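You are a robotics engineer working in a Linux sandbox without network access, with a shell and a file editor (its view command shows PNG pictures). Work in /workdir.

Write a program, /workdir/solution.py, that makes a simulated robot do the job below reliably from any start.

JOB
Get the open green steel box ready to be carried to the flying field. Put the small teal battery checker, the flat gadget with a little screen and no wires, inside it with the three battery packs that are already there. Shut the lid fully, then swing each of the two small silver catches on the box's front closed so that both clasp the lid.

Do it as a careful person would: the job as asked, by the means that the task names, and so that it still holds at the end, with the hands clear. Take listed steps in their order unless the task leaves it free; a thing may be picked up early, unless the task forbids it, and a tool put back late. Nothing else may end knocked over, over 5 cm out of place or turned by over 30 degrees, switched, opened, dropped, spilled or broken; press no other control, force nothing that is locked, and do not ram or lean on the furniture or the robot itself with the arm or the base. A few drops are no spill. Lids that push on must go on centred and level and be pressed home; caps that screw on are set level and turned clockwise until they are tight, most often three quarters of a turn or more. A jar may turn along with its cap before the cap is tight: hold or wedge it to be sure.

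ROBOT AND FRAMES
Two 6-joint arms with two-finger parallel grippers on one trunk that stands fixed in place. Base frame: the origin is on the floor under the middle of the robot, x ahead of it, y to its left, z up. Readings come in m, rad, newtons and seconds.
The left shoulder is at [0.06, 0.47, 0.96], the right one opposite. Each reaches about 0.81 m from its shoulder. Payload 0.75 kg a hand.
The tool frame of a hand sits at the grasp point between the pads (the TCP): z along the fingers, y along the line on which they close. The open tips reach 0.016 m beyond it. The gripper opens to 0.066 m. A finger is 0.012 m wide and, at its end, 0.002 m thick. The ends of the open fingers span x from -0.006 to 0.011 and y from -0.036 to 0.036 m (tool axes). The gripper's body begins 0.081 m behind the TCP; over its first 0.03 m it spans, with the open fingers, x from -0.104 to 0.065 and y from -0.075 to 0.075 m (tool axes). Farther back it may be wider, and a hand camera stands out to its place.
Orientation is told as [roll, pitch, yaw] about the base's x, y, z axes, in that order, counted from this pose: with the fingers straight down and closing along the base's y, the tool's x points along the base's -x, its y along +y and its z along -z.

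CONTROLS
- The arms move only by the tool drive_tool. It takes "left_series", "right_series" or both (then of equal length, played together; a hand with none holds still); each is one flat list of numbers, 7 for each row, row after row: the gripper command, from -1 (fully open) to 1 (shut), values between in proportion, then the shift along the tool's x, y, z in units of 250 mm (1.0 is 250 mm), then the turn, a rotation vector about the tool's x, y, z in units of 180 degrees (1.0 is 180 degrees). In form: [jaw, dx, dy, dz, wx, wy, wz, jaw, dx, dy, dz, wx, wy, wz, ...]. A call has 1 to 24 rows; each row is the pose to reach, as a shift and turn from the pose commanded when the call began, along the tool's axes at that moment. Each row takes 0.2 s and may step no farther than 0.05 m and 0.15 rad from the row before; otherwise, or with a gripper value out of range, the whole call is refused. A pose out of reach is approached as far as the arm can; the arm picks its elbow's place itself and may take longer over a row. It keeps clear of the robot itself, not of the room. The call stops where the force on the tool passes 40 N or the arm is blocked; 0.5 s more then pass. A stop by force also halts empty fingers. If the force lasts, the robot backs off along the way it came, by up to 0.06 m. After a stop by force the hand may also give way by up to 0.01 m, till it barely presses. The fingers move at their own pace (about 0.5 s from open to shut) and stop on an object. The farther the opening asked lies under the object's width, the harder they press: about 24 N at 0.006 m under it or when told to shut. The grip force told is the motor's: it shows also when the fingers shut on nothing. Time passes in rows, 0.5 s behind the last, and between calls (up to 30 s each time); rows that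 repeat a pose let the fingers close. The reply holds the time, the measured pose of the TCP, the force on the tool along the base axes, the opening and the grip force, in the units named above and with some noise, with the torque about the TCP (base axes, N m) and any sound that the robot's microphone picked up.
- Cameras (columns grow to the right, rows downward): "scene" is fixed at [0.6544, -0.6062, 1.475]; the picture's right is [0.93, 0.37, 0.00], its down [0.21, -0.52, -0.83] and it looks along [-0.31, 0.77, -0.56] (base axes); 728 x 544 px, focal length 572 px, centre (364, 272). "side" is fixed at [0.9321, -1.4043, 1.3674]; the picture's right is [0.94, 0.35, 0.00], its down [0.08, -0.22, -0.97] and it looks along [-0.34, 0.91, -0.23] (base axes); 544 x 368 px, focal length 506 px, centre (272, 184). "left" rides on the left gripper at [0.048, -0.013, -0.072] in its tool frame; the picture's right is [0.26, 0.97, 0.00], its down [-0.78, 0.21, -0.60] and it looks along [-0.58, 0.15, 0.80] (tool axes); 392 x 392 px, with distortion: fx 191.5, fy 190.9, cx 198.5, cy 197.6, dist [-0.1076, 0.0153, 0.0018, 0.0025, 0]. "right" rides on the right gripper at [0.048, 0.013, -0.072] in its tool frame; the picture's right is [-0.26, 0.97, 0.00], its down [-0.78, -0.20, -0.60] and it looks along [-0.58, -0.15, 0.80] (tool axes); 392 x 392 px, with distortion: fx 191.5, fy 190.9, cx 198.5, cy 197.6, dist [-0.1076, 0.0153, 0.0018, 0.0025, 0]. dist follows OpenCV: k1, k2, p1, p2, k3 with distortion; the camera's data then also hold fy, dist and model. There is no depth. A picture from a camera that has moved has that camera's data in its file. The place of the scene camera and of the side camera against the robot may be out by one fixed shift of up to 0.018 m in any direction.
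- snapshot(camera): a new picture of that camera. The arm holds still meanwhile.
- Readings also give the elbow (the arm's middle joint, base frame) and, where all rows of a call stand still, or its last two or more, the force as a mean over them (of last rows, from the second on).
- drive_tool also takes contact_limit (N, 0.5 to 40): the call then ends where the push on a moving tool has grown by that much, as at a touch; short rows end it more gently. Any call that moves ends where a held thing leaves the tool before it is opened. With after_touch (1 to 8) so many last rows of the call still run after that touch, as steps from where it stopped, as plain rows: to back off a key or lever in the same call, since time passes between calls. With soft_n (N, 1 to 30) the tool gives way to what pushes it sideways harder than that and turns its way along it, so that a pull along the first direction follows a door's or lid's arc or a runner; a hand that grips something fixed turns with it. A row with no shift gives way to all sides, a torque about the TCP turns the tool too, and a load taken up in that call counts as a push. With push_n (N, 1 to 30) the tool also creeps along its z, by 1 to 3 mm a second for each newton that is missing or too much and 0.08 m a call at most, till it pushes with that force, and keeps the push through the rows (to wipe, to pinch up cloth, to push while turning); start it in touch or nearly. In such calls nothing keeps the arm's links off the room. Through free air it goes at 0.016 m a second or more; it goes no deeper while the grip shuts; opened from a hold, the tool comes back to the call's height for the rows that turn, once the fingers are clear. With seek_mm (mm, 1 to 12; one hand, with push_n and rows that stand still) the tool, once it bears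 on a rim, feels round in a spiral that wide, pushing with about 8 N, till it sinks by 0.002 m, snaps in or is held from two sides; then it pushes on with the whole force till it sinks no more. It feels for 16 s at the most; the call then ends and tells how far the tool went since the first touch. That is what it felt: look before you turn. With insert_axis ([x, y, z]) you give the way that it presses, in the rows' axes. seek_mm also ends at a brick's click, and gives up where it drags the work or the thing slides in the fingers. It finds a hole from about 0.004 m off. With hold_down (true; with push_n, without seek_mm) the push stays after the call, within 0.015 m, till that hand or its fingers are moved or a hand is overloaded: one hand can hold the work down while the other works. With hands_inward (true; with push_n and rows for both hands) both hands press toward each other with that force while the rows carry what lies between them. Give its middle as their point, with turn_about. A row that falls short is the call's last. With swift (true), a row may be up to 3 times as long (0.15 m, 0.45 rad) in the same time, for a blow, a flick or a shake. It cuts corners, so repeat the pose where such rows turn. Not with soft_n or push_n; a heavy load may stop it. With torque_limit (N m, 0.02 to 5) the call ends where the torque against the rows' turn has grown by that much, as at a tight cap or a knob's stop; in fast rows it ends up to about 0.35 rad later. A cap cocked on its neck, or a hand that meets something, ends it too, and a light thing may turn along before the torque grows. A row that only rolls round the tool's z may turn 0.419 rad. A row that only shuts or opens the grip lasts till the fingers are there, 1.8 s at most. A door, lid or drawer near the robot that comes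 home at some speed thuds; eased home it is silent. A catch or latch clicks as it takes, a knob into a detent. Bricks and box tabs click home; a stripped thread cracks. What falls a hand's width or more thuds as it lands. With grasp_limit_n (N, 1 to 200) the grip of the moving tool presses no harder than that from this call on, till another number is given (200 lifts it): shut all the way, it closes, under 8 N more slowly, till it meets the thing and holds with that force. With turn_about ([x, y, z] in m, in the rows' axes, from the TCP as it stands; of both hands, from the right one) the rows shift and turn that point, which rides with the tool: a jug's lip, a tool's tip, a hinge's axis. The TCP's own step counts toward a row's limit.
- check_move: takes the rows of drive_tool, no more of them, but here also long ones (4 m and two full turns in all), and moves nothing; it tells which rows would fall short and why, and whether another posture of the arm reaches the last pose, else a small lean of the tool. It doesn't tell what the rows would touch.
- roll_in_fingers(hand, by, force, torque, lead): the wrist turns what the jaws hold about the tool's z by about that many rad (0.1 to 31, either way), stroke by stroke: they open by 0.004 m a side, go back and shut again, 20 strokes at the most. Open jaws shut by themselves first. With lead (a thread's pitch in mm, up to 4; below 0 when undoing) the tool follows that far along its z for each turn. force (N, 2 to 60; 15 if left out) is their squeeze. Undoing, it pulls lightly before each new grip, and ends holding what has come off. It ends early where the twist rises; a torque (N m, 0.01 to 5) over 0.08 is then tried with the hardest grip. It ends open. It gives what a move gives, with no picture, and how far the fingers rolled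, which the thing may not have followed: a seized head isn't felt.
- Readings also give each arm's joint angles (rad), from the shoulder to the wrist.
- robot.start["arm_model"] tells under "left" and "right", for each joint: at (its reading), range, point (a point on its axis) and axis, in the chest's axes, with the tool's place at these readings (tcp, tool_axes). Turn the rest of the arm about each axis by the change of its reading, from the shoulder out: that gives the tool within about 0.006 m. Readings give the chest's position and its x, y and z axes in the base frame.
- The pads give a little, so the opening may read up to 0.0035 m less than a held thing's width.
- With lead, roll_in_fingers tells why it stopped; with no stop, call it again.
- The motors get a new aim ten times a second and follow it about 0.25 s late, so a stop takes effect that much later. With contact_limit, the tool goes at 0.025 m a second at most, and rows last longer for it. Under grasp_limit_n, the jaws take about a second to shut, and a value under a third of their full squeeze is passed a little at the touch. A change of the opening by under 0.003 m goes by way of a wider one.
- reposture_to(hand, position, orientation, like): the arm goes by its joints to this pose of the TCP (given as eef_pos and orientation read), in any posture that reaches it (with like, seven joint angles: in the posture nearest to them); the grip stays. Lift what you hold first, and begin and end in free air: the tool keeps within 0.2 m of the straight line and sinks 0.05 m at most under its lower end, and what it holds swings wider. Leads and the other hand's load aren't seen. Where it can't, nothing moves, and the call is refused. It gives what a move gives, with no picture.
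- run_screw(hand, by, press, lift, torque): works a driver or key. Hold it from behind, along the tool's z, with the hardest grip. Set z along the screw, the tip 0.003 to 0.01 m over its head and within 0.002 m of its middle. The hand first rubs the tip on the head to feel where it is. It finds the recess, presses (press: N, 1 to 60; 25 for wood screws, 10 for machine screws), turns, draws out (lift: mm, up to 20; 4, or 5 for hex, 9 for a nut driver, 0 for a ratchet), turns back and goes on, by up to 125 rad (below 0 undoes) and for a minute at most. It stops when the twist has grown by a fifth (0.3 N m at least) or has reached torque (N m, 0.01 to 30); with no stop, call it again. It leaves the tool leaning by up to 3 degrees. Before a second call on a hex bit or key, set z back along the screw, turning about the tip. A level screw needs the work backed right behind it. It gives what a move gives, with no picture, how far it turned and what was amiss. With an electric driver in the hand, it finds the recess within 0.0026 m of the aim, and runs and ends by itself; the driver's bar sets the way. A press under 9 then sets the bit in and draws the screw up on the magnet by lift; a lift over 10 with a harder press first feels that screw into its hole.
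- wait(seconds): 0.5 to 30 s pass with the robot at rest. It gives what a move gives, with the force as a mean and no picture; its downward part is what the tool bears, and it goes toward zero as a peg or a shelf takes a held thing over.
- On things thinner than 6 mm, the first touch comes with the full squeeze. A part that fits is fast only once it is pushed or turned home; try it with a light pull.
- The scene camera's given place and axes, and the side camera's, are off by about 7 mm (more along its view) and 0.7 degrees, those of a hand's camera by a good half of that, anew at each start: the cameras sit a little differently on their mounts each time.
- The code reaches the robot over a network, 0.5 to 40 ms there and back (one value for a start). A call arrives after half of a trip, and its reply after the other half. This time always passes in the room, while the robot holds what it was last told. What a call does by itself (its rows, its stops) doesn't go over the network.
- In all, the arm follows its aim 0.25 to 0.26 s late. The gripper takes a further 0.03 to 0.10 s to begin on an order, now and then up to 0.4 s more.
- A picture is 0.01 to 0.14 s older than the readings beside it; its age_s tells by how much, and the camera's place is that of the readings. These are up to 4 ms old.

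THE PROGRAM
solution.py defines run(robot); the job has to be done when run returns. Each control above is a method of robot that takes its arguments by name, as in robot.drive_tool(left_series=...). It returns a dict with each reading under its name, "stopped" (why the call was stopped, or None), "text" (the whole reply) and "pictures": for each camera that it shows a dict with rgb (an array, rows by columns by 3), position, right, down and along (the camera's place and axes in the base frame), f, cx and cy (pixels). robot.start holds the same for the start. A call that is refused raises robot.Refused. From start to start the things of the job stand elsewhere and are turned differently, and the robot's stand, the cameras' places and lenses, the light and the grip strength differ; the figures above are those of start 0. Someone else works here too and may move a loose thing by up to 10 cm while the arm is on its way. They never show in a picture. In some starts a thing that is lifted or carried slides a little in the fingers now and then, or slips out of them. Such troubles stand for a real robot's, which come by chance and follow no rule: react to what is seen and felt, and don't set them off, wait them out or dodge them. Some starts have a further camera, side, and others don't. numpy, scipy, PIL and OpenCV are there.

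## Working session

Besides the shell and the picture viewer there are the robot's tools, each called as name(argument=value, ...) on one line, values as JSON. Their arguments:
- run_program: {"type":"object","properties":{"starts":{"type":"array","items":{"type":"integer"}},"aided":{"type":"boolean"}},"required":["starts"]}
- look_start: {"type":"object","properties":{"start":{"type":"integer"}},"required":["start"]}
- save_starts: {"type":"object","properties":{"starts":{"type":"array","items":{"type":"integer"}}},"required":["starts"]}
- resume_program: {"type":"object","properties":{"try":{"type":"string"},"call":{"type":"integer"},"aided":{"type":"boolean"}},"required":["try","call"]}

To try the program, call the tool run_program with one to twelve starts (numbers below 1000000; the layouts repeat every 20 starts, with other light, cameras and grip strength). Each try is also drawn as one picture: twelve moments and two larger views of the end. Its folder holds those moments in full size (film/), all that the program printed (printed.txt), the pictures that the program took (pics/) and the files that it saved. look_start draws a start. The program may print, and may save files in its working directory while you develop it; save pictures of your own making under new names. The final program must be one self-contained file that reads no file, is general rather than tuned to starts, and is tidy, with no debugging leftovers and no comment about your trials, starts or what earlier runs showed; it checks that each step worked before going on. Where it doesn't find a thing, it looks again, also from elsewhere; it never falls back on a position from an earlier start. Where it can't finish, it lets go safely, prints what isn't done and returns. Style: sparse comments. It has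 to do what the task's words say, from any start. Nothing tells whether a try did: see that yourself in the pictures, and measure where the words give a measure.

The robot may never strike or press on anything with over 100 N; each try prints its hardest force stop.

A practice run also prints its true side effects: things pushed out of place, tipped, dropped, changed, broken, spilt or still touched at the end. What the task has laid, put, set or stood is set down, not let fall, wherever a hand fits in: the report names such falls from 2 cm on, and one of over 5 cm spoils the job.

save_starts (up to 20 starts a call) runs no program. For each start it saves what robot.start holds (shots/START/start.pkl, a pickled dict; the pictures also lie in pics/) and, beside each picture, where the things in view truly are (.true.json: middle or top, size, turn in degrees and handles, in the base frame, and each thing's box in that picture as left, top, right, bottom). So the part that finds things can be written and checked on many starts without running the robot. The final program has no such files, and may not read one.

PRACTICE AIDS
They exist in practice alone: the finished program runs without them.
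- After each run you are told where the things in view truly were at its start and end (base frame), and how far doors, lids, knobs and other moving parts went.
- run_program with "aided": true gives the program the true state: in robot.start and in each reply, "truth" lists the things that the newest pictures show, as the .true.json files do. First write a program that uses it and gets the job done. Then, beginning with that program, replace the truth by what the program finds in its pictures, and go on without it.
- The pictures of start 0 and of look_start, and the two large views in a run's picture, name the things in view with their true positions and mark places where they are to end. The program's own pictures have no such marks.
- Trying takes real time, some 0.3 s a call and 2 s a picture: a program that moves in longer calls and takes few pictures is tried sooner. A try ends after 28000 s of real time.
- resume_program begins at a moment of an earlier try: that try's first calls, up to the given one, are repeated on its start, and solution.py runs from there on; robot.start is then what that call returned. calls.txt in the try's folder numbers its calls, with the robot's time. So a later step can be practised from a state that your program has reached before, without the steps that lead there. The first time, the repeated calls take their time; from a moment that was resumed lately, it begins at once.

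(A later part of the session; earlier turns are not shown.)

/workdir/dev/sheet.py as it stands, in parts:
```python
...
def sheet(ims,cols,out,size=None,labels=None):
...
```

```bash
cd /workdir; cat src/d_est.py; cat src/d_zroom.py; cat src/e_arm.py; cat src/f_plans.py
```

```text
# ------------------------------------------------------------- calibration

class Belief:
    """A Kalman filter over each arm's joint offsets, droop and camera mount, and the box's pose."""

    ARM_SPREAD = np.array([25, 15, 20, 45, 25, 25, 8, 8, 6, 6, 6, 3, 3, 3]) * 1e-3
    BOX_AT = slice(28, 32)

    def __init__(self):
        self.x = np.zeros(32)
        self.P = np.diag(np.r_[self.ARM_SPREAD, self.ARM_SPREAD, 0.03, 0.03, 0.008, 0.03]**2)

    def part(self, hand, x):
        return (self.x if x is None else x)[14 * HANDS.index(hand):][:14]

    def offsets(self, hand, q, x=None):
        part = self.part(hand, x)
        return part[:6] + Chain.load(q) * np.r_[0, part[6:8], 0, 0, 0]

    def mount(self, hand, x=None):
        return twist_pose(self.part(hand, x)[8:])

    def box(self, x=None):
        return flat_pose(*(self.x if x is None else x)[self.BOX_AT])

    def put_box(self, T):
        self.x[self.BOX_AT] = *T[:3, 3], heading(T[:3, 0])

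    def loosen_box(self, shift, angle):
        self.P[self.BOX_AT, self.BOX_AT] += np.diag([shift, shift, 0, angle])**2

    def spread(self, miss):
        H = jacobian(lambda d: miss(self.x + d), len(self.x))
        return H, H @ self.P @ H.T

    def surprise(self, miss, noise):
        r = miss(self.x)
        return float(np.sqrt(r @ np.linalg.solve(self.spread(miss)[1] + noise, r)))

    def update(self, miss, noise):
        """Learn from a measurement; miss(x) is how far the state x is from explaining it."""
        before = self.x.copy()
        for _ in range(2):
            H, S = self.spread(miss)
            gain = self.P @ H.T @ np.linalg.inv(S + noise)
            self.x = before - gain @ (miss(self.x) + H @ (before - self.x))
        self.P -= gain @ H @ self.P
        self.P = (self.P + self.P.T) / 2


# --------------------------------------------------------------- obstacles

def block(low, high, T=np.eye(4)):
    return T @ pose(np.add(low, high) / 2), np.subtract(high, low) / 2


def distance(blocks, points):
    """Each point's distance to the nearest block, below zero inside one."""
    frames, halves = (np.array(part) for part in zip(*blocks))
    d = np.abs((points - frames[:, None, :3, 3]) @ frames[:, :3, :3]) - halves[:, None]
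    return (np.linalg.norm(np.maximum(d, 0), axis=2) + np.minimum(d.max(2), 0)).min(0)


class Room:
    """What the arms have to keep clear of."""

    def __init__(self, belief):
        self.belief, self.lid, self.arms = belief, LID_OPEN, []

    def blocks(self, lid=None):
        B, (x, y, z) = self.belief.box(), BOX + 0.001
        L = B @ lid_pose(self.lid if lid is None else lid)
        stand = pose(np.mean([arm.shoulder for arm in self.arms], axis=0))
        return [block((-2, -2, -1), (2, 2, 0), B), block((-2, 0.3, 0), (2, 2, 0.16), B),
                block((-x, -y - 0.008, 0), (x, 0.003 - y, z), B), block((-x, y - 0.003, 0), (x, y, z), B),
                block((-x, -y, 0), (0.003 - x, y, z), B), block((x - 0.003, -y, 0), (x, y, z), B),
                block((-0.125, -0.04, 0), (-0.025, y, 0.038), B), block((-0.025, -0.03, 0), (0.05, 0.08, 0.015), B),
                block((-0.1, -0.12, 0.045), (-0.055, -y, 0.085), B), block((0.055, -0.12, 0.045), (0.1, -y, 0.085), B),
                block((-x, -0.094, 0.108), (x, y, 0.116), L), block((-0.036, TAB[1], 0.11), (0.036, -y, 0.116), L),
                block((-0.093, -0.104, 0.11), (0.093, -y, 0.116), L),
                block((-0.3, -0.61, -0.3), (0.13, 0.61, -0.125), stand),
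                block((-0.26, -0.04, -0.2), (-0.16, 0.04, 0.8), stand)]

    def clearance(self, arm, q, touching=False, lid=None, other=None):
        """The least gap round an arm at q. When touching, its fingertips and their load don't count."""
        points, radii = arm.body(q, touching)
        gap = (distance(self.blocks(lid) + [block((-0.06, -0.06, -0.2), (0.06, 0.06, 0.03), pose(arm.shoulder))],
                        points) - radii).min()
        far, far_radii = other or self.arms[1 - self.arms.index(arm)].body()
        if np.linalg.norm(far[far_radii > 0, None] - points[radii > 0], axis=2).min() < 0.5:
            gap = min(gap, (cdist(points, far) - radii[:, None] - far_radii).min())
        return gap


# ------------------------------------------------------------------ motion

REST = np.array([0, -0.25, 1.55, 0, 1.84, 0])


def strain(path):
    """A cost for postures that are stretched, folded, near a joint's end or near the wrist's dead point."""
    q = np.array(path)
    room = np.minimum(q - LOW, HIGH - q).min(0)
    return np.maximum(0.3 - room, 0).sum() * 2 + max(0.45 - q[:, 4].min(), 0) * 3


class Arm(Chain):
    """Drives one arm to true poses, making up for its offsets, sag and joint friction."""

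    def __init__(self, robot, hand, room):
        super().__init__(robot.start, hand)
        self.robot, self.room, self.belief = robot, room, room.belief
        room.arms.append(self)
        self.reply = robot.start
        self.q = self.measured(self.reading(robot.start), self.joints(robot.start))
        self.slack = np.zeros(6)
        self.opening = FULL_OPEN
        self.held = None
        self.lens = inverse(self.reading(robot.start)) @ View(robot.start["pictures"][hand]).pose
        self.finger_views = []

    def measured(self, T, near):
        q = self.solve(T, near)
        return near if q is None or near[2] < 0.3 else near + wrap(q - near)

    def friction(self, q):
        return (np.array([2.6, 2.5, 6.5, 2.1, 4.5, 3.3]) + self.load(q) * [0, 20.4, 2.5, 0, 0, 0]) * 1e-3

    def sag(self, q):
        return self.load(q) * [0, -0.027, -0.0093, 0, 0, 0]

    def tool(self, q=None, x=None):
        q = self.q if q is None else q
        return self.forward(q + self.belief.offsets(self.hand, q, x))

    def eye(self, x=None):
        """The camera's true pose in the tool frame."""
        return self.belief.mount(self.hand, x) @ self.lens

    def camera(self, x=None):
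        return self.tool(x=x) @ self.eye(x)

    @property
    def width(self):
        return self.reply[self.hand + "_gripper_width"]

    def body(self, q=None, touching=False):
        """Points on the hand, its load and the links, with their radii."""
        q = self.q if q is None else q
        T = self.tool(q)
        local = [GRIPPER, fingers(self.width)[:, 6 * touching:].reshape(-1, 3)]
        if self.held is not None and not touching:
            local.append(rim(-CHECKER, CHECKER, self.held))
        hand, elbow = carry(T, np.vstack(local)), self.elbow(q)
        links = np.vstack([np.linspace(carry(T, -Z * HAND), elbow, 9), np.linspace(elbow, self.shoulder, 7)[1:4]])
        return np.vstack([hand, links]), np.r_[np.zeros(len(hand)), np.full(len(links), 0.042)]

    def look(self):
        view = View(self.robot.snapshot(camera=self.hand)["pictures"][self.hand])
        q = self.measured(view.pose @ inverse(self.lens), self.q)
        self.slack, self.q = self.slack + self.q - q, q
        return self.place_view(view)

    def place_view(self, view):
        """Give a picture its true camera pose; the first ones of the open hand show how the camera sits."""
        if self.width > FULL_OPEN - 0.002 and len(self.finger_views) < 3:
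            self.finger_views.append(view)
            M, spot = inverse(self.lens), np.array([0, 0, 0.005])
            seen = carry(M, spot + finger_shift(self.finger_views, M, self.width))
            noise = 0.004 / len(self.finger_views)**1.5
            self.belief.update(lambda x: carry(inverse(self.eye(x)), spot) - seen, np.eye(3) * noise**2)
        view.pose = self.camera()
        view.hidden = finger_mask(view, inverse(self.eye()), self.width)
        return view

    def drive(self, path, rest=1, touch=False, **options):
        """Play a path of joint readings, a row each. Returns why it stopped, or None."""
        aims, last, slack = [self.q + self.slack + self.sag(self.q)], self.q, self.slack
        for q in path:
            play = self.friction(q)
            slack = np.clip(slack + 10 * (q - last), -play, play)
            if len(aims) == 1:
                aims.append(last + slack + self.sag(last))
            aims.append(q + slack + self.sag(q))
            last = q
        poses = [self.forward(aims[0])]
        for q in aims[1:]:
            poses += line(poses[-1], self.forward(q), 0.047, 0.14)
        poses += [poses[-1]] * rest
        jaw = float(np.clip(1 - 2 * self.opening / FULL_OPEN, -1, 1))
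        before, stopped = self.q, None
        for first in range(0, len(poses) - 1, 24):
            rows = []
            for T in poses[first + 1:first + 25]:
                d = twist(inverse(poses[first]) @ T)
                rows += [jaw, *(d[3:] / 0.25).tolist(), *(d[:3] / np.pi).tolist()]
            self.reply = self.robot.drive_tool(**{self.hand + "_series": rows}, **options)
            stopped = self.reply["stopped"]
            if stopped:
                break
        self.q = self.measured(self.reading(self.reply), self.joints(self.reply))
        self.slack = np.zeros(6) if stopped else wrap(aims[-1] - self.sag(self.q) - self.q)
        if not touch and not stopped:
            play = self.friction(self.q)
            sliding = (np.abs(self.q - before) > 0.006) & (np.abs(slack) > 0.99 * self.friction(last))
            self.slack = np.where(sliding, slack, np.clip(self.slack, -play, play))
        return stopped

    def joint_path(self, poses, near=None):
        """Joint readings that put the tool truly at these poses without a jump, or None."""
        path = []
        for T in poses:
            q = self.solve(T, near)
            if q is None:
                return None
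            q = q - self.belief.offsets(self.hand, q)
            if (q < LOW).any() or (q > HIGH).any() or (path and np.abs(q - near).max() > 0.9):
                return None
            path.append(q)
            near = q
        return path

    def follow(self, poses, **options):
        path = self.joint_path(poses, self.q)
        if path is None:
            raise Trouble(f"the {self.hand} arm cannot reach")
        return self.drive(path, **options)

    def move(self, T, step=0.015, **options):
        return self.follow(line(self.tool(), T, step), **options)

    def grip(self, opening, **options):
        self.opening = opening
        return self.drive([], rest=4, touch=True, **options)

    def swing(self, postures):
        path = []
        for a, b in zip([self.q] + postures, postures):
            reach = np.linalg.norm(self.forward(a)[:3, 3] - self.forward(b)[:3, 3])
            path += list(np.linspace(a, b, int(max(reach / 0.03, np.abs(b - a).max() / 0.1)) + 2)[1:])
        return path

    def travel(self, goal):
        """Go to a posture by a way that is clear."""
        ends = [self.q, goal]
        gaps = [self.room.clearance(self, q) - 0.004 for q in ends]
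        places = [self.forward(q)[:3, 3] for q in ends]

        def clear(q):
            away = np.linalg.norm(self.forward(q)[:3, 3] - places, axis=1)
            return self.room.clearance(self, q) >= min(0.03, *(gaps + 0.25 * away))

        def raised(q, by):
            path = self.joint_path([shifted(self.tool(q), Z * by)], q)
            return path or [q - [0, by / 0.6, 0, 0, 0, 0]]

        ways = [[]] + [way for by in (0.06, 0.15) for way in (
            raised(self.q, by), raised(goal, by), raised(self.q, by) + raised(goal, by))]
        high = [np.r_[q[0], REST[1:3], q[3:]] for q in ends]
        ways += [raised(self.q, by) + high + raised(goal, by) for by in (0.06, 0.15)]
        chance = np.random.default_rng(0)
        ways += [[np.clip(q + chance.normal(0, 0.3, 6), LOW, HIGH) for q in ends] for _ in range(150)]
        for way in ways:
            path = self.swing(way + [goal])
            if all(clear(q) for q in path):
                if self.drive(path):
                    raise Trouble(f"the {self.hand} arm was stopped on its way")
                return
        raise Trouble(f"the {self.hand} arm has no clear way")

    def park(self):
        if np.abs(self.q - REST).max() > 0.1:
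            self.travel(REST)

    def best(self, options, margin, touching=False, gap=None):
        """Of (cost, poses, ...) options the one this arm does best: (cost, joint path, option), or None."""
        ranked = []
        for option in options:
            path = self.joint_path(option[1])
            if path and min(q[4] for q in path) > 0.12:
                ranked.append((option[0] + strain(path) + 0.03 * np.abs(path[0] - self.q).sum(), path, option))
        gap = gap or (lambda path, option: min(self.room.clearance(self, q, touching) for q in path))
        best = None
        for cost, path, option in sorted(ranked, key=lambda item: item[0]):
            if best and cost >= best[0]:
                break
            free = gap(path, option)
            cost += 60 * max(margin + 0.012 - free, 0)
            if free >= margin and (not best or cost < best[0]):
                best = cost, path, option
        return best

    def viewpoint(self, target, way, reach):
        """A posture from which the camera sees a point clear of the fingers, looking about this way."""
        ray, options = unit((-0.27, 0, 1)), []
        for lean in itertools.product(np.tan(np.radians(np.arange(-45, 46, 15))), repeat=2):
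            for yaw in np.arange(12) * np.pi / 6:
                R = axes((*lean, -1), turn(Z * yaw)[:, 0])
                cost = 4 * np.linalg.norm(R @ ray - unit(way))
                if cost < 3:
                    options += [(cost + 10 * abs(far - reach), [pose(target - R @ (ray * far + self.lens[:3, 3]), R)])
                                for far in (reach, reach + 0.06)]
        return self.best(options, 0.025)

    def face(self, target, way, reach):
        found = self.viewpoint(target, way, reach)
        if not found:
            raise Trouble(f"the {self.hand} arm finds no place to look from")
        self.travel(found[1][0])
        return self.look()


# ------------------------------------------------------------------- plans
# Tool poses in the box frame.

def fork_opening(slopes):
    slope = np.abs(slopes).max()
    return min((0.024 + 0.016 * np.tan(slope)) / np.cos(slope), FULL_OPEN)


def fork_pose(angle, slopes, lean, flip):
    """The hand astride the lid's tab; from steeper than upright down, the lower finger bears it."""
    slope = np.interp(angle, (0.1, LID_OPEN), slopes[::-1])
    depth = np.interp(angle, (0.1, 0.25), (0.0115, 0.017))
    opening = fork_opening(slopes)
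    play = (opening * np.cos(slope) - depth * abs(np.tan(slope))) / 2
    rise = np.interp(angle, (1.2, LID_OPEN), (play, 0)) - depth * np.tan(slope) / 2
    tips = TAB + (0.008 * np.sin(lean), depth + opening / 2 * abs(np.sin(slope)), rise)
    R = axes((np.tan(lean), np.cos(slope), -np.sin(slope)), X * flip)
    return lid_pose(angle) @ pose(tips - R @ FINGERTIP, R)


def backed(T, by):
    return T @ pose(-Z * by)


def catch_push(side, angle, tilt, lean, flip):
    """The open hand with one fingertip on the thumb fin of a catch that stands at this angle."""
    R = axes((side * np.tan(lean), np.tan(tilt), -1), Y * flip)
    finger = -side * np.sign(R[0, 1]) * Y * FULL_OPEN / 2
    return pose(carry(catch_pose(side, angle), (-side * 0.0015, -0.015, -0.021)) - R @ (FINGERTIP + finger), R)
```

```bash
cd /workdir; cat dev/e4.py; cat dev/hook.py; cat dev/cur.py; cat dev/fake.py; cat dev/replay.py; cat dev/vis.py | head -60; cat dev/sheet.py; cat dev/zoom.py
```

```text
FLOOR=np.diag([0.003]*3+[0.0007]*3)**2
def see(arm,v,span=0.1):
    bel=arm.belief;M=inverse(v.pose)@bel.box();f=Fit(v,box_shape(arm.room.lid),M,np.diag([0.08]*3+[0.03]*3)**2,span)
    miss=lambda x:twist(inverse(f.M)@inverse(arm.camera(x))@bel.box(x))
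    print(arm.hand,'share %.2f'%f.share,f.count,'miss',miss(bel.x)*1000,'surprise %.1f'%bel.surprise(miss,f.cov+FLOOR))
    if f.share>0.5: bel.update(miss,f.cov+FLOOR)
def rep(a,T): print('   ',a.hand,'err',twist(inverse(T)@a.tool())*1000,a.reply[a.hand+'_ft_force'])
def run(robot):
    bel=Belief();room=Room(bel);b=_truth(robot,'battery safety box');bel.put_box(flat_pose(*b['centre'][:2],0.75,np.radians(b['yaw'])))
    L,R=Arm(robot,'left',room),Arm(robot,'right',room)
    for a in(L,R): a.place_view(View(robot.start['pictures'][a.hand]))
    R.park()
    for way in((0.3,0.5,-1),(0,1,-1),(0.7,0.7,-1)):
        B=bel.box();see(L,L.face(carry(B,(0,-0.06,0.08)),B[:3,:3]@way,0.26))
    print(bel.x*1000);B=bel.box()
    A=np.radians([105,80,60,40,20,8,0])
    opts=[(abs(l)*.5+abs(f+.1)+abs(e-.7)*2,[B@fork_pose(a,(f,e),l,s) for a in A],(f,e),l,s) for l in np.radians(np.arange(-50,51,10)) for f in np.radians([-50,-40,-30,-15,0,15]) for e in np.radians([25,35,45,52]) for s in(1,-1)]
    b=L.best(opts,0.006,gap=lambda path,o:min(room.clearance(L,q,True,a) for q,a in zip(path,A)));way=b[2][2:];print(way)
    F=lambda a:B@fork_pose(np.radians(a),*way)
    L.opening=fork_opening(way[0]);L.travel(L.joint_path([backed(F(105),0.05)],b[1][0])[0]);L.look();L.move(F(105));L.look()
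    prev=105
    for a in(60,20,8,3,0,-2):
        L.follow([F(k) for k in np.linspace(prev,a,int((prev-a)/(4 if a>10 else 1))+1)[1:]],touch=True);rep(L,F(a));prev=a
        L.look();print(a,_truth(robot,'safety box lid')['now'])
    robot.snapshot(camera='scene')
    L.opening=FULL_OPEN;L.move(backed(F(-2),0.05));room.lid=0;L.look();print(_truth(robot,'safety box lid')['now'])
    for way in((0.3,0.5,-1),(0,1,-1)):
        B=bel.box();see(L,L.face(carry(B,(0,-0.08,0.08)),B[:3,:3]@way,0.24))
    robot.snapshot(camera='scene')
    for side,name in((-1,'left box catch'),(1,'right box catch')):
        B=bel.box();A=np.radians([85,40,-10])
        opts=[(abs(tl-.5)*2+abs(l-.2),[B@catch_push(side,a,tl,l,s) for a in A],tl,l,s) for tl in np.radians([20,25,30,35,40]) for l in np.radians([-5,5,15,25,35,45]) for s in(1,-1)]
        b=L.best(opts,0.002,True);way=b[2][2:];print(way)
        F=lambda a:bel.box()@catch_push(side,np.radians(a),*way)
        L.travel(L.joint_path([backed(F(85),0.07)],b[1][0])[0]);see(L,L.look(),0.03)
        L.move(backed(F(85),0.02));see(L,L.look(),0);L.move(F(85),0.006);rep(L,F(85));L.look()
        prev=85
        for a in(60,40,20,0,-10,-20):
            L.follow([F(k) for k in np.linspace(prev,a,4)[1:]],touch=True);rep(L,F(a));prev=a
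            L.look();print(a,_truth(robot,name)['now'])
        L.move(F(25),0.006);L.move(backed(F(25),0.07));L.look();print(_truth(robot,name)['now'])
    B=bel.box();see(L,L.face(carry(B,(0,-0.09,0.08)),B[:3,:3]@(0,1,-0.6),0.2));robot.snapshot(camera='scene')


import pickle as _pk
np.set_printoptions(precision=1,suppress=True,linewidth=200,floatmode='fixed')
class _Spy:
    def __init__(s,robot): s.r=robot;s.start=robot.start;s.Refused=robot.Refused;s.log=[];s.last=robot.start
    def __getattr__(s,n):
        f=getattr(s.r,n)
        def g(**k):
            r=f(**k);s.log.append((n,k,r));s.last={**s.last,**r}
            extra=[l for l in r['text'].split('\n') if not l.startswith(('clock','left_','right_','chest','taken','left joints','right joints'))]
            if extra or r['stopped']: print('   [%d]'%len(s.log),r['stopped'],extra)
            return r
        return g
def _truth(spy,name):
    for r in [l[2] for l in spy.log[::-1]]+[spy.start]:
        for t in r.get('truth',[]):
            if t['name']==name: return t
_run=run
def run(robot):
    spy=_Spy(robot)
    try: _run(spy)
    finally: _pk.dump((spy.start,spy.log),open('log.pkl','wb'))
import glob,pickle,json,time,sys
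exec(''.join(open(f).read() for f in sorted(glob.glob('/workdir/src/*.py'))),globals())
np.set_printoptions(precision=1,suppress=True,linewidth=200,floatmode='fixed')
def truth0(i):
    th={}
    for f in glob.glob(f'/workdir/shots/{i}/pics/*.true.json'):
        for t in json.load(open(f))['things']: th.setdefault(t['name'],t)
    return th
def start_of(i): return pickle.load(open(f'/workdir/shots/{i}/start.pkl','rb'))
def log_of(r): return pickle.load(open(glob.glob(f'/workdir/runs/{r}*')[0]+'/log.pkl','rb'))
from dev.cur import *
from dev.vis import load_truth
class Fake:
    def __init__(s,i): s.start=start_of(i)
def setup(i):
    B,C=load_truth(i);bel=Belief();bel.put_box(B);room=Room(bel);rb=Fake(i)
    L,R=Arm(rb,'left',room),Arm(rb,'right',room);L.q=REST.copy();R.q=REST.copy()
    return B,C@pose(Z*CHECKER[2],turn(Z*np.pi/2)),room,L,R
from dev.cur import *
from dev.zoom import zoom
from dev.sheet import sheet
def snaps(run):
    """(call no, hand, picture, last drive reply, truth dict)"""
    st,log=log_of(run);last=st;out=[];tr={t['name']:t for t in st.get('truth',[])}
    for k,(n,kw,r) in enumerate(log,1):
        tr={**tr,**{t['name']:t for t in r.get('truth',[])}}
        if n=='snapshot': out.append((k,kw['camera'],r['pictures'][kw['camera']],last,tr))
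        elif 'left_eef_pos' in r: last=r
    return st,out
def rig(st):
    class Rb: start=st
    bel=Belief();room=Room(bel);arms={h:Arm(Rb,h,room) for h in HANDS}
    for h,a in arms.items(): a.place_view(View(st['pictures'][h]))
    return bel,room,arms
def view_of(arms,cam,pic,last):
    v=View(pic)
    if cam in arms:
        a=arms[cam];a.reply=last;a.q=a.measured(v.pose@inverse(a.lens),a.joints(last));a.place_view(v)
    return v
def canvas(v,k=2,g=0.6): return cv2.resize(cv2.cvtColor((255*(v.rgb/255)**g).astype(np.uint8),cv2.COLOR_RGB2BGR),None,fx=k,fy=k,interpolation=cv2.INTER_CUBIC)
def dots(im,uv,c,k=2,r=1):
    for p in uv: cv2.circle(im,tuple(np.round((p+.5)*k-.5).astype(int).tolist()),r,c,-1)
def wire(im,v,M,low,high,c,k=2):
    C=corners(low,high)
    for i,j in itertools.combinations(range(8),2):
        if bin(i^j).count('1')==1:
            uv=(v.project(carry(M,np.linspace(C[i],C[j],8)))+.5)*k-.5;cv2.polylines(im,[(uv*8).astype(np.int32)],False,c,1,cv2.LINE_AA,3)
from dev.base import *
from scipy.ndimage import map_coordinates
class View:
    def __init__(s,pic):
        s.rgb=np.asarray(pic['rgb'])[:,:,:3].astype(np.uint8);s.h,s.w=s.rgb.shape[:2]
        A=np.column_stack([pic['right'],pic['down'],pic['along']]);u,_,vt=np.linalg.svd(A)
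        s.T=pose(pic['position'],u@vt)
        s.f=np.array([pic['f'],pic.get('fy',pic['f'])]);s.c=np.array([pic['cx'],pic['cy']])-0.5
        s.d=np.asarray(pic.get('dist',np.zeros(5)),float)
        s.K=np.array([[s.f[0],0,s.c[0]],[0,s.f[1],s.c[1]],[0,0,1]])
    def proj(s,P):
        z=np.maximum(P[...,2],1e-3);x=P[...,0]/z;y=P[...,1]/z
        k1,k2,p1,p2,k3=s.d;r2=x*x+y*y;q=np.minimum(r2,4);g=1+q*(k1+q*(k2+q*k3))
        return np.stack([x*g+2*p1*x*y+p2*(r2+2*x*x),y*g+p1*(r2+2*y*y)+2*p2*x*y],-1)*s.f+s.c
    def ray(s,uv):
        uv=np.asarray(uv,float).reshape(-1,1,2)
        xy=cv2.undistortPointsIter(uv,s.K,s.d,None,None,(cv2.TERM_CRITERIA_COUNT,30,0)).reshape(-1,2)
        return np.column_stack([xy,np.ones(len(xy))])
    def sample(s,img,uv):
        sh=uv.shape[:-1];m=uv.reshape(-1,2).astype(np.float32);n=len(m);pad=(-n)%1024
        m=np.vstack([m,np.zeros((pad,2),np.float32)]).reshape(-1,1024,2)
        o=cv2.remap(img,m,None,cv2.INTER_LINEAR,borderMode=cv2.BORDER_REPLICATE)
        return o.reshape(-1,*img.shape[2:])[:n].reshape(*sh,*img.shape[2:])
    def inside(s,uv,m=2): return (uv[...,0]>m)&(uv[...,0]<s.w-1-m)&(uv[...,1]>m)&(uv[...,1]<s.h-1-m)
def green(rgb,b=1.0):
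    f=np.log(cv2.GaussianBlur(rgb.astype(np.float32),(0,0),b)+6)
    return np.minimum(f[...,1]-f[...,0],f[...,1]-f[...,2])
def load_truth(i):
    th={}
    import glob
    for f in glob.glob(f'shots/{i}/pics/*.true.json'):
        for t in json.load(open(f))['things']: th.setdefault(t['name'],t)
    b=th['battery safety box'];l=th['safety box lid']
    yaw=np.radians(b['yaw'])
    c=th['battery checker']
    return pose([*b['centre'][:2],0.75],rotz(yaw)),pose([*c['centre'][:2],0.75],rotz(np.radians(c['yaw'])))
HX,HY,HZ=0.15,0.09,0.11
HINGE=np.array([0,0.092,0.111])
LABEL=(0.048,0.039,0.075)
def lid_frame(a): return pose(HINGE,rotv([-a,0,0]))@pose(-HINGE)
def quad(a,b,c): # corner, two neighbours
    a,b,c=(np.asarray(p,float) for p in(a,b,c));return np.array([a,b-a,c-a])
DIM=dict(x=0.15,y=0.09,z=0.108,lx=0.049,l0=0.037,l1=0.073,lidx=0.15,lidf=0.09,lidb=0.09,lidz=0.109,tabx=0.035,tabf=0.112,tabz=0.112,floor=0.003,top=0.114,topx=0.15,topf=0.09,topb=0.09)
def box_faces(lid):
    L=lid_frame(lid);d=DIM;x,y,z=d['x'],d['y'],d['z'];lx,l0,l1=d['lx'],d['l0'],d['l1'];t=d['lidz'];X=d['lidx'];f=d['lidf'];tz=d['tabz'];tx=d['tabx'];fl=d['floor']
    F=[quad([-x,-y,0],[x,-y,0],[-x,-y,z]),quad([-x,y,0],[x,y,0],[-x,y,z]),quad([-x,-y,0],[-x,y,0],[-x,-y,z]),quad([x,-y,0],[x,y,0],[x,-y,z]),
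       quad([-x,-y,fl],[x,-y,fl],[-x,y,fl]),
       quad(*app(L,[[-X,-f,t],[X,-f,t],[-X,d['lidb'],t]])),quad(*app(L,[[-tx,-d['tabf'],tz],[tx,-d['tabf'],tz],[-tx,-f+0.004,tz]])),
       quad([-lx,-y-3e-4,l0],[lx,-y-3e-4,l0],[-lx,-y-3e-4,l1])]
    return np.array(F)
def cast(F,eye,P):
    n=np.cross(F[:,1],F[:,2]);D=P-eye
    den=D@n.T;den[np.abs(den)<1e-12]=1e-12
    t=((F[:,0]-eye)*n).sum(1)/den
    ok=t>0
    for k in(1,2):
        e=F[:,k]/(F[:,k]**2).sum(1)[:,None];u=((eye-F[:,0])*e).sum(1)+t*(D@e.T);ok&=(u>=0)&(u<=1)
    t=np.where(ok,t,np.inf);i=t.argmin(1);t=t.min(1)
    return np.where(np.isfinite(t),i,-1),t
def outline(F,v,C,gap=4.0):
import sys,pickle,cv2,numpy as np,glob
def sheet(ims,cols,out,size=None,labels=None):
    if size: ims=[cv2.resize(im,(size,int(size*im.shape[0]/im.shape[1])),interpolation=cv2.INTER_CUBIC if size>im.shape[1] else cv2.INTER_AREA) for im in ims]
    h=max(i.shape[0] for i in ims);w=max(i.shape[1] for i in ims)
    rows=(len(ims)+cols-1)//cols;S=np.zeros((rows*h,cols*w,3),np.uint8)
    for k,im in enumerate(ims):
        im=im.copy()
        if labels: cv2.putText(im,str(labels[k]),(4,16),0,0.5,(0,255,255),1)
        S[k//cols*h:k//cols*h+im.shape[0],k%cols*w:k%cols*w+im.shape[1]]=im
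    cv2.imwrite(out,S)
if __name__=='__main__':
    cols,size=int(sys.argv[1]),int(sys.argv[2]);fs=sys.argv[3:]
    sheet([cv2.imread(f) for f in fs],cols,'v/s.png',size,[f.split('/')[-1][:-4] for f in fs])
import sys,cv2,numpy as np
def zoom(im,box,k,grid=20,gamma=1.0):
    x0,y0,x1,y1=box;c=im[y0:y1,x0:x1];c=(255*(c/255.)**gamma).astype(np.uint8)
    c=cv2.resize(c,None,fx=k,fy=k,interpolation=cv2.INTER_CUBIC)
    if grid:
        for x in range(-(-x0//grid)*grid,x1,grid):
            X=int((x-x0+.5)*k);cv2.putText(c,str(x),(X-10,10),0,0.35,(0,0,255),1)
            for y in range(-(-y0//grid)*grid,y1,grid):
                Y=int((y-y0+.5)*k);cv2.drawMarker(c,(X,Y),(0,0,255),cv2.MARKER_CROSS,5,1)
        for y in range(-(-y0//grid)*grid,y1,grid): cv2.putText(c,str(y),(0,int((y-y0+.5)*k)+3),0,0.35,(0,0,255),1)
    return c
```

View /workdir/start0/pics/000_scene.png

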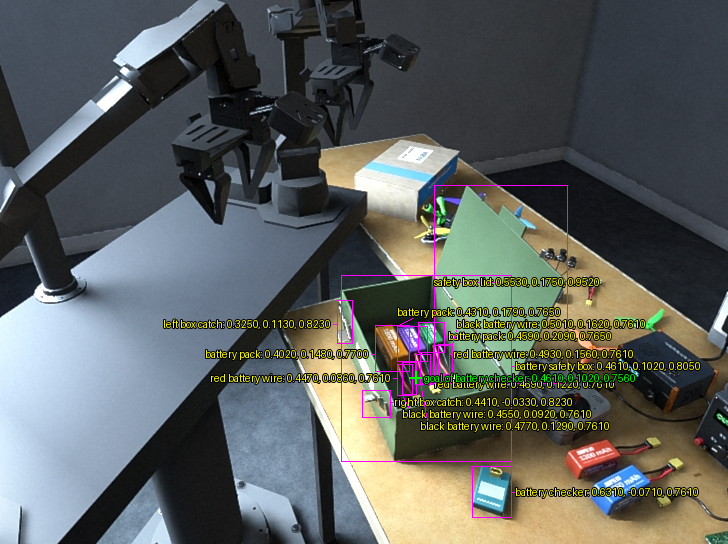

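```bash
cd /workdir; python3 dev/sheet.py 4 480 shots/{0..19}/pics/*scene.png 2>&1 | tail -2; ls shots/0/pics; ls runs/005_start0 runs/005_start0/pics; cat runs/005_start0/calls.txt | cut -c1-150; cat shots/0/pics/*scene.true.json | head -c 3000
```

```text
000_left.json
000_left.png
000_left.true.json
000_right.json
000_right.png
000_right.true.json
000_scene.json
000_scene.png
000_scene.true.json
000_side.json
000_side.png
000_side.true.json
runs/005_start0:
calls.txt
film
film.png
log.pkl
pics
printed.txt
solution.py

runs/005_start0/pics:
000_left.json
000_left.png
000_right.json
000_right.png
000_scene.json
000_scene.png
000_side.json
000_side.png
004_left.json
004_left.png
006_left.json
006_left.png
008_left.json
008_left.png
012_right.json
012_right.png
015_right.json
015_right.png
017_right.json
017_right.png
021_right.json
021_right.png
023_right.json
023_right.png
025_right.json
025_right.png
028_right.json
028_right.png
034_right.json
034_right.png
035_scene.json
035_scene.png
037_right.json
037_right.png
038_scene.json
038_scene.png
044_left.json
044_left.png
046_left.json
046_left.png
048_left.json
048_left.png
051_scene.json
051_scene.png
053_left.json
053_left.png
055_scene.json
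055_scene.png
057_left.json
057_left.png
059_scene.json
059_scene.png
061_left.json
061_left.png
063_scene.json
063_scene.png
1 3.6 s drive_tool
2 6.5 s drive_tool
3 6.5 s snapshot
4 8.3 s drive_tool
5 8.4 s snapshot
6 10.6 s drive_tool
7 10.6 s snapshot
8 15.1 s drive_tool
9 19.2 s drive_tool
10 19.2 s snapshot
11 21.4 s drive_tool
12 21.4 s snapshot
13 24.1 s drive_tool
14 24.1 s snapshot
15 27.1 s drive_tool
16 28.6 s drive_tool
17 28.6 s snapshot
18 30.2 s drive_tool
19 30.2 s snapshot
20 31.7 s drive_tool
21 31.8 s snapshot
22 33.3 s drive_tool
23 33.3 s snapshot
24 35.0 s drive_tool
25 37.6 s drive_tool
26 42.5 s drive_tool
27 46.2 s drive_tool
28 46.2 s snapshot
29 46.3 s snapshot
30 50.4 s drive_tool
31 50.4 s snapshot
32 50.5 s snapshot
33 55.8 s drive_tool
34 58.8 s drive_tool
35 61.5 s drive_tool
36 61.5 s snapshot
37 63.8 s drive_tool
38 63.9 s snapshot
39 65.8 s drive_tool
40 65.8 s snapshot
41 67.3 s wait
42 67.3 s snapshot
43 69.3 s drive_tool
44 69.3 s snapshot
45 70.8 s wait
46 70.9 s snapshot
47 72.8 s drive_tool
48 72.8 s snapshot
49 74.4 s wait
50 74.4 s snapshot
51 76.3 s drive_tool
52 76.3 s snapshot
53 77.8 s wait
54 77.9 s snapshot
{"time_s": 0.0, "things": [{"name": "battery checker", "centre": [0.631, -0.071, 0.761], "size": [0.044, 0.066, 0.023], "yaw": 0.0, "tilt": 0, "foot_top_z": [0.75, 0.773], "box": [472, 466, 511, 517]}, {"name": "battery safety box", "centre": [0.461, 0.102, 0.805], "size": [0.3, 0.18, 0.11], "yaw": -52.0, "tilt": 0, "foot_top_z": [0.75, 0.86], "box": [341, 275, 511, 461]}, {"name": "safety box lid", "centre": [0.553, 0.175, 0.952], "handles": [[0.574, 0.191, 1.049]], "moves": "turns", "axis": [-0.62, 0.78, 0.0], "pivot": [0.533, 0.159, 0.861], "now": 105.0, "shut_open": [0.0, 105.0], "box": [434, 185, 567, 383]}, {"name":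 "left box catch", "centre": [0.325, 0.113, 0.823], "handles": [[0.329, 0.093, 0.815]], "moves": "turns", "axis": [-0.78, -0.62, 0.0], "pivot": [0.329, 0.112, 0.826], "now": 60.0, "shut_open": [0.0, 60.0], "box": [337, 300, 352, 343]}, {"name": "right box catch", "centre": [0.441, -0.033, 0.823], "handles": [[0.423, -0.025, 0.815]], "moves": "turns", "axis": [0.78, 0.62, 0.0], "pivot": [0.441, -0.029, 0.826], "now": 60.0, "shut_open": [0.0, 60.0], "box": [362, 390, 390, 417]}, {"name": "battery pack", "centre": [0.402, 0.148, 0.77], "size": [0.088, 0.035, 0.034], "yaw": -50.0, "tilt": 0, "foot_top_z": [0.753, 0.787], "box": [375, 325, 409, 371]}, {"name": "battery pack", "centre": [0.431, 0.179, 0.765], "size": [0.07, 0.034, 0.025], "yaw": -52.0, "tilt": 0, "foot_top_z": [0.753, 0.778], "box": [397, 326, 427, 361]}, {"name": "battery pack", "centre": [0.459, 0.209, 0.765], "size": [0.06, 0.03, 0.024], "yaw": -53.0, "tilt": 0, "foot_top_z": [0.753, 0.777], "box": [418, 322, 444, 352]}, {"name": "red battery wire", "centre": [0.447, 0.086, 0.761], "corners": [[0.426, 0.111, 0.769], [0.426, 0.111, 0.769], [0.47, 0.061, 0.757], [0.47, 0.061, 0.757]], "top_z": 0.769, "box": [397, 364, 412, 395]}, {"name": "red battery wire", "centre": [0.469, 0.122, 0.761], "corners": [[0.449, 0.148, 0.769], [0.449, 0.148, 0.769], [0.491, 0.097, 0.757], [0.491, 0.097, 0.757]], "top_z": 0.769, "box": [415, 354, 430, 384]}, {"name": "black battery wire", "centre": [0.455, 0.092, 0.761], "corners": [[0.434, 0.118, 0.769], [0.434, 0.118, 0.769], [0.475, 0.066, 0.757], [0.475, 0.066, 0.757]], "top_z": 0.769, "box": [402, 362, 416, 394]}, {"name": "black battery wire", "centre": [0.477, 0.129, 0.761], "corners": [[0.456, 0.154, 0.769], [0.456, 0.154, 0.769], [0.496, 0.102, 0.757], [0.496, 0.102, 0.757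]], "top_z": 0.769, "box": [420, 352, 434, 383]}, {"name": "red battery wire", "centre": [0.493, 0.156, 0.761], "corners": [[0.473, 0.182, 0.769], [0.473, 0.182, 0.769], [0.515, 0.131, 0.757], [0.515, 0.131, 0.757]], "top_z": 0.769, "box": [433, 345, 449, 375]}, {"name": "black battery wire", "centre": [0.501, 0.162, 0.761], "corners": [[0.481, 0.188, 0.769], [0.481, 0.188, 0.769], [0.52, 0.135, 0.757], [0.52, 0.135, 0.757]], "top_z": 0.769, "box": [438, 344, 452, 374]}]}
```

View /workdir/v/s.png

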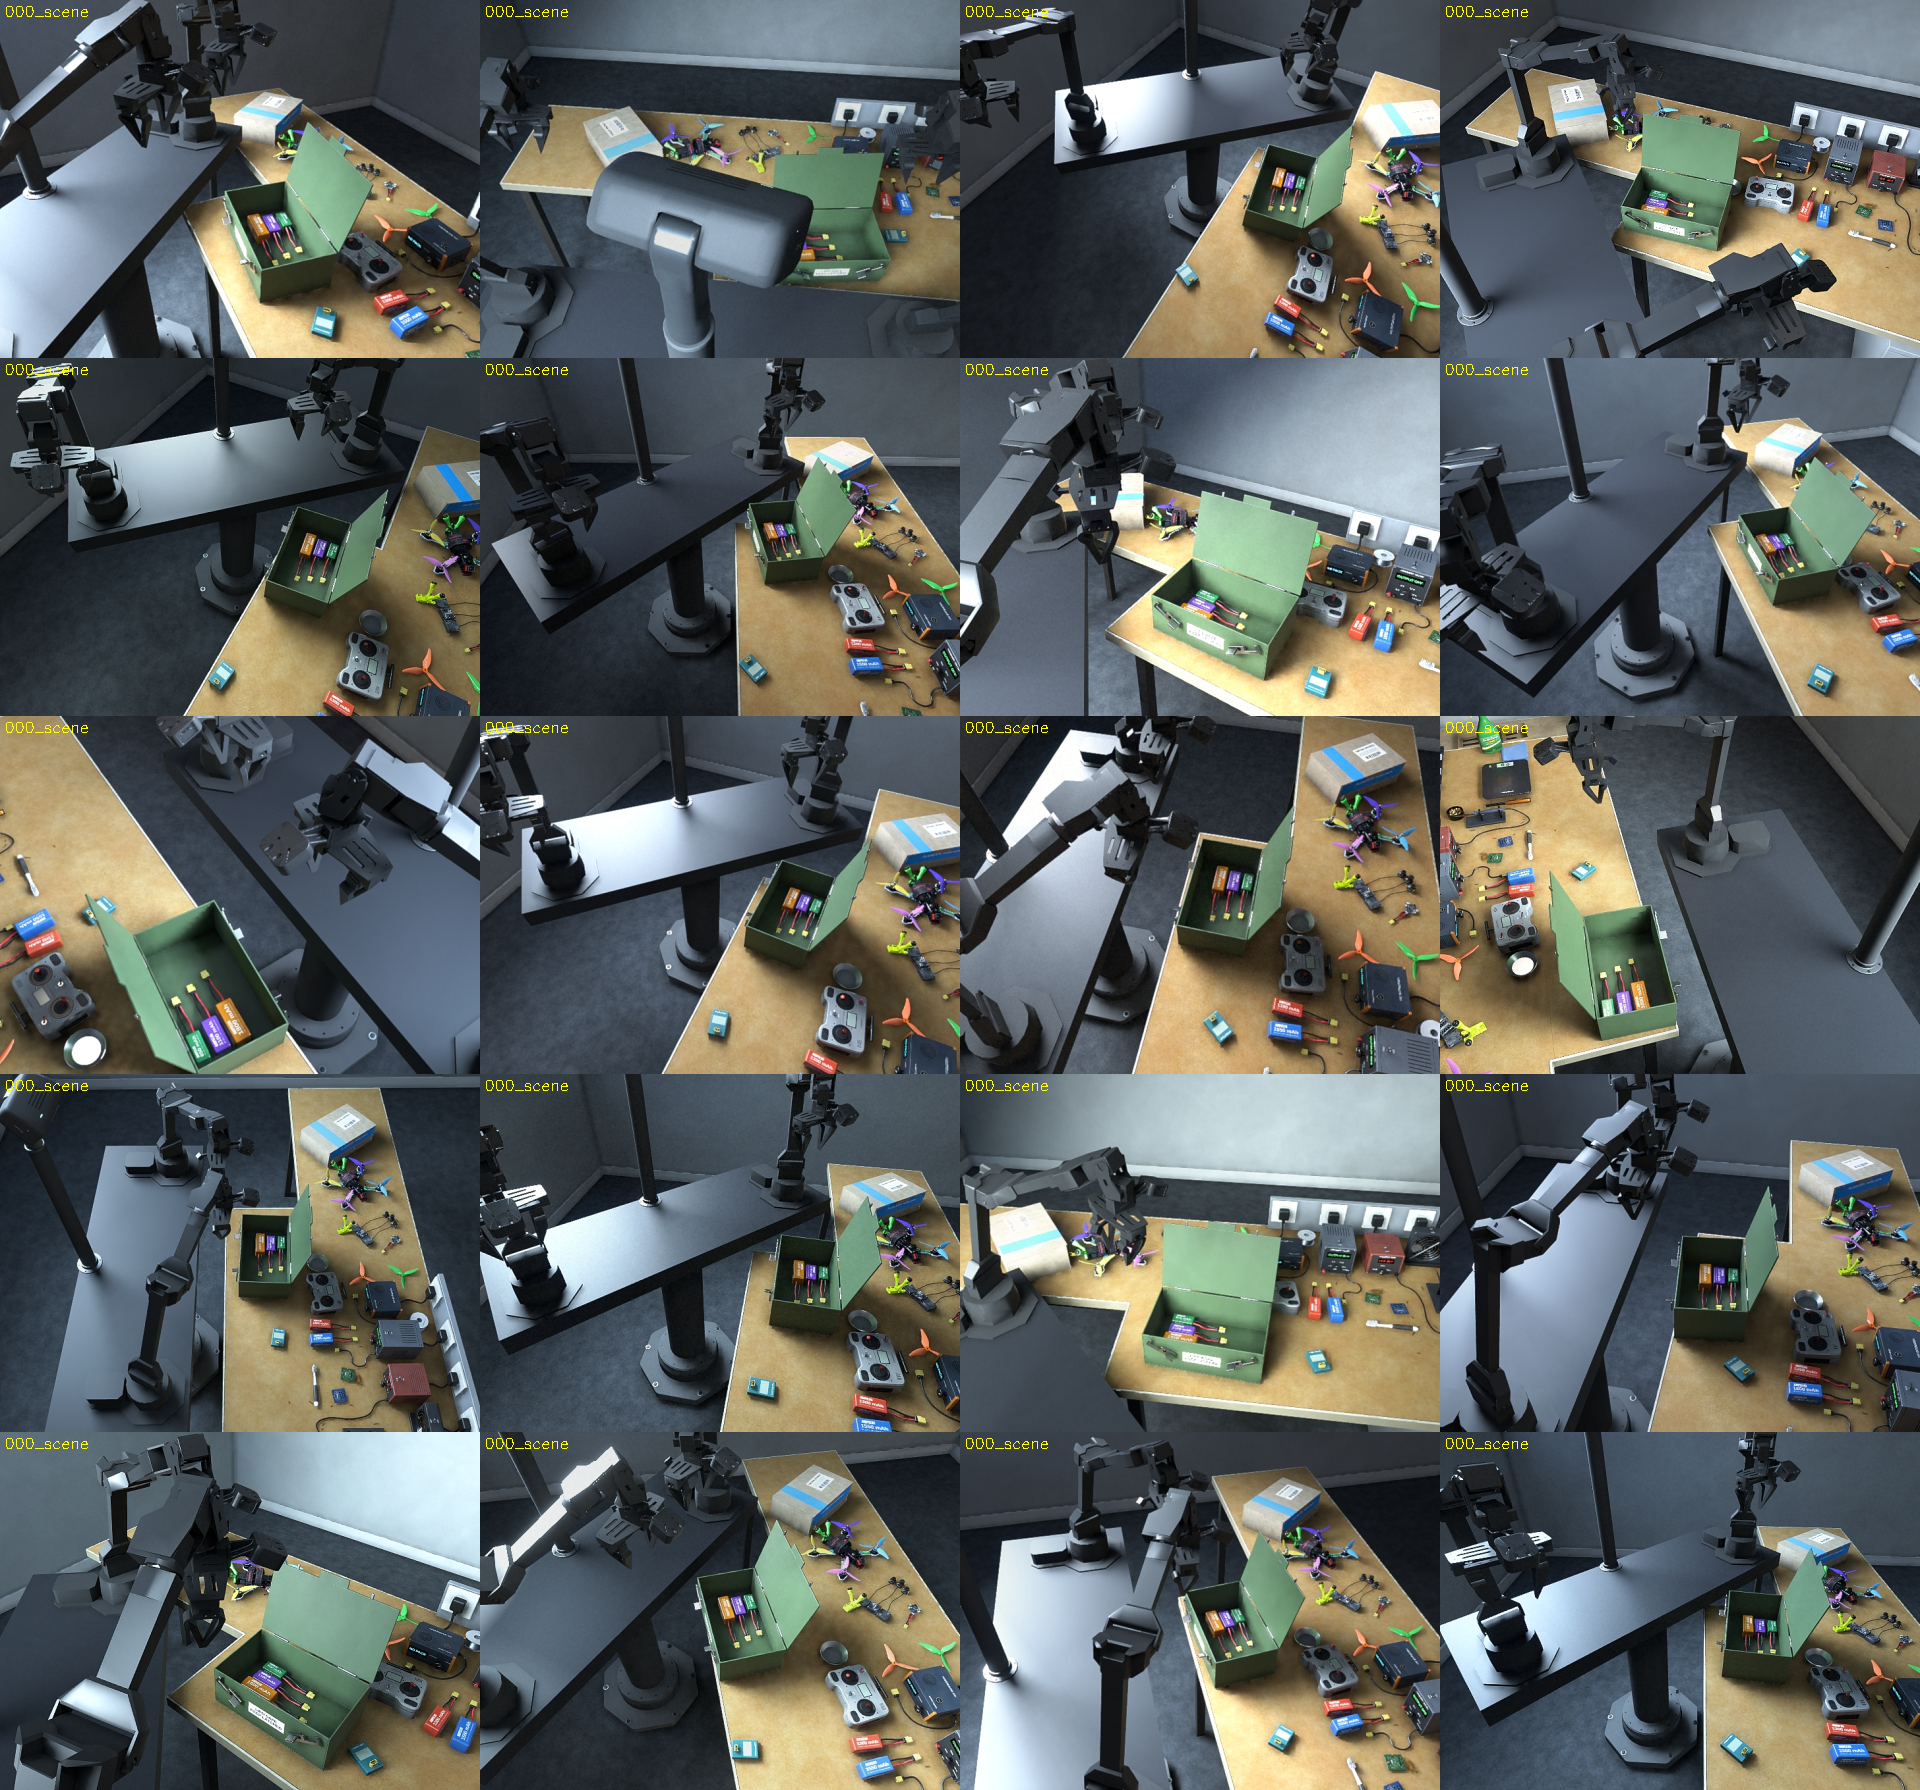

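```bash
cd /workdir; python3 - <<'E'
from dev.sheet import sheet
import cv2
fs=['runs/005_start0/pics/%03d_right.png'%k for k in (12,15,17,21,23,25,28,34,37)]
sheet([cv2.imread(f) for f in fs],3,'v/s2.png',500,[f[-13:] for f in fs])
E
```

```text
(no output)
```

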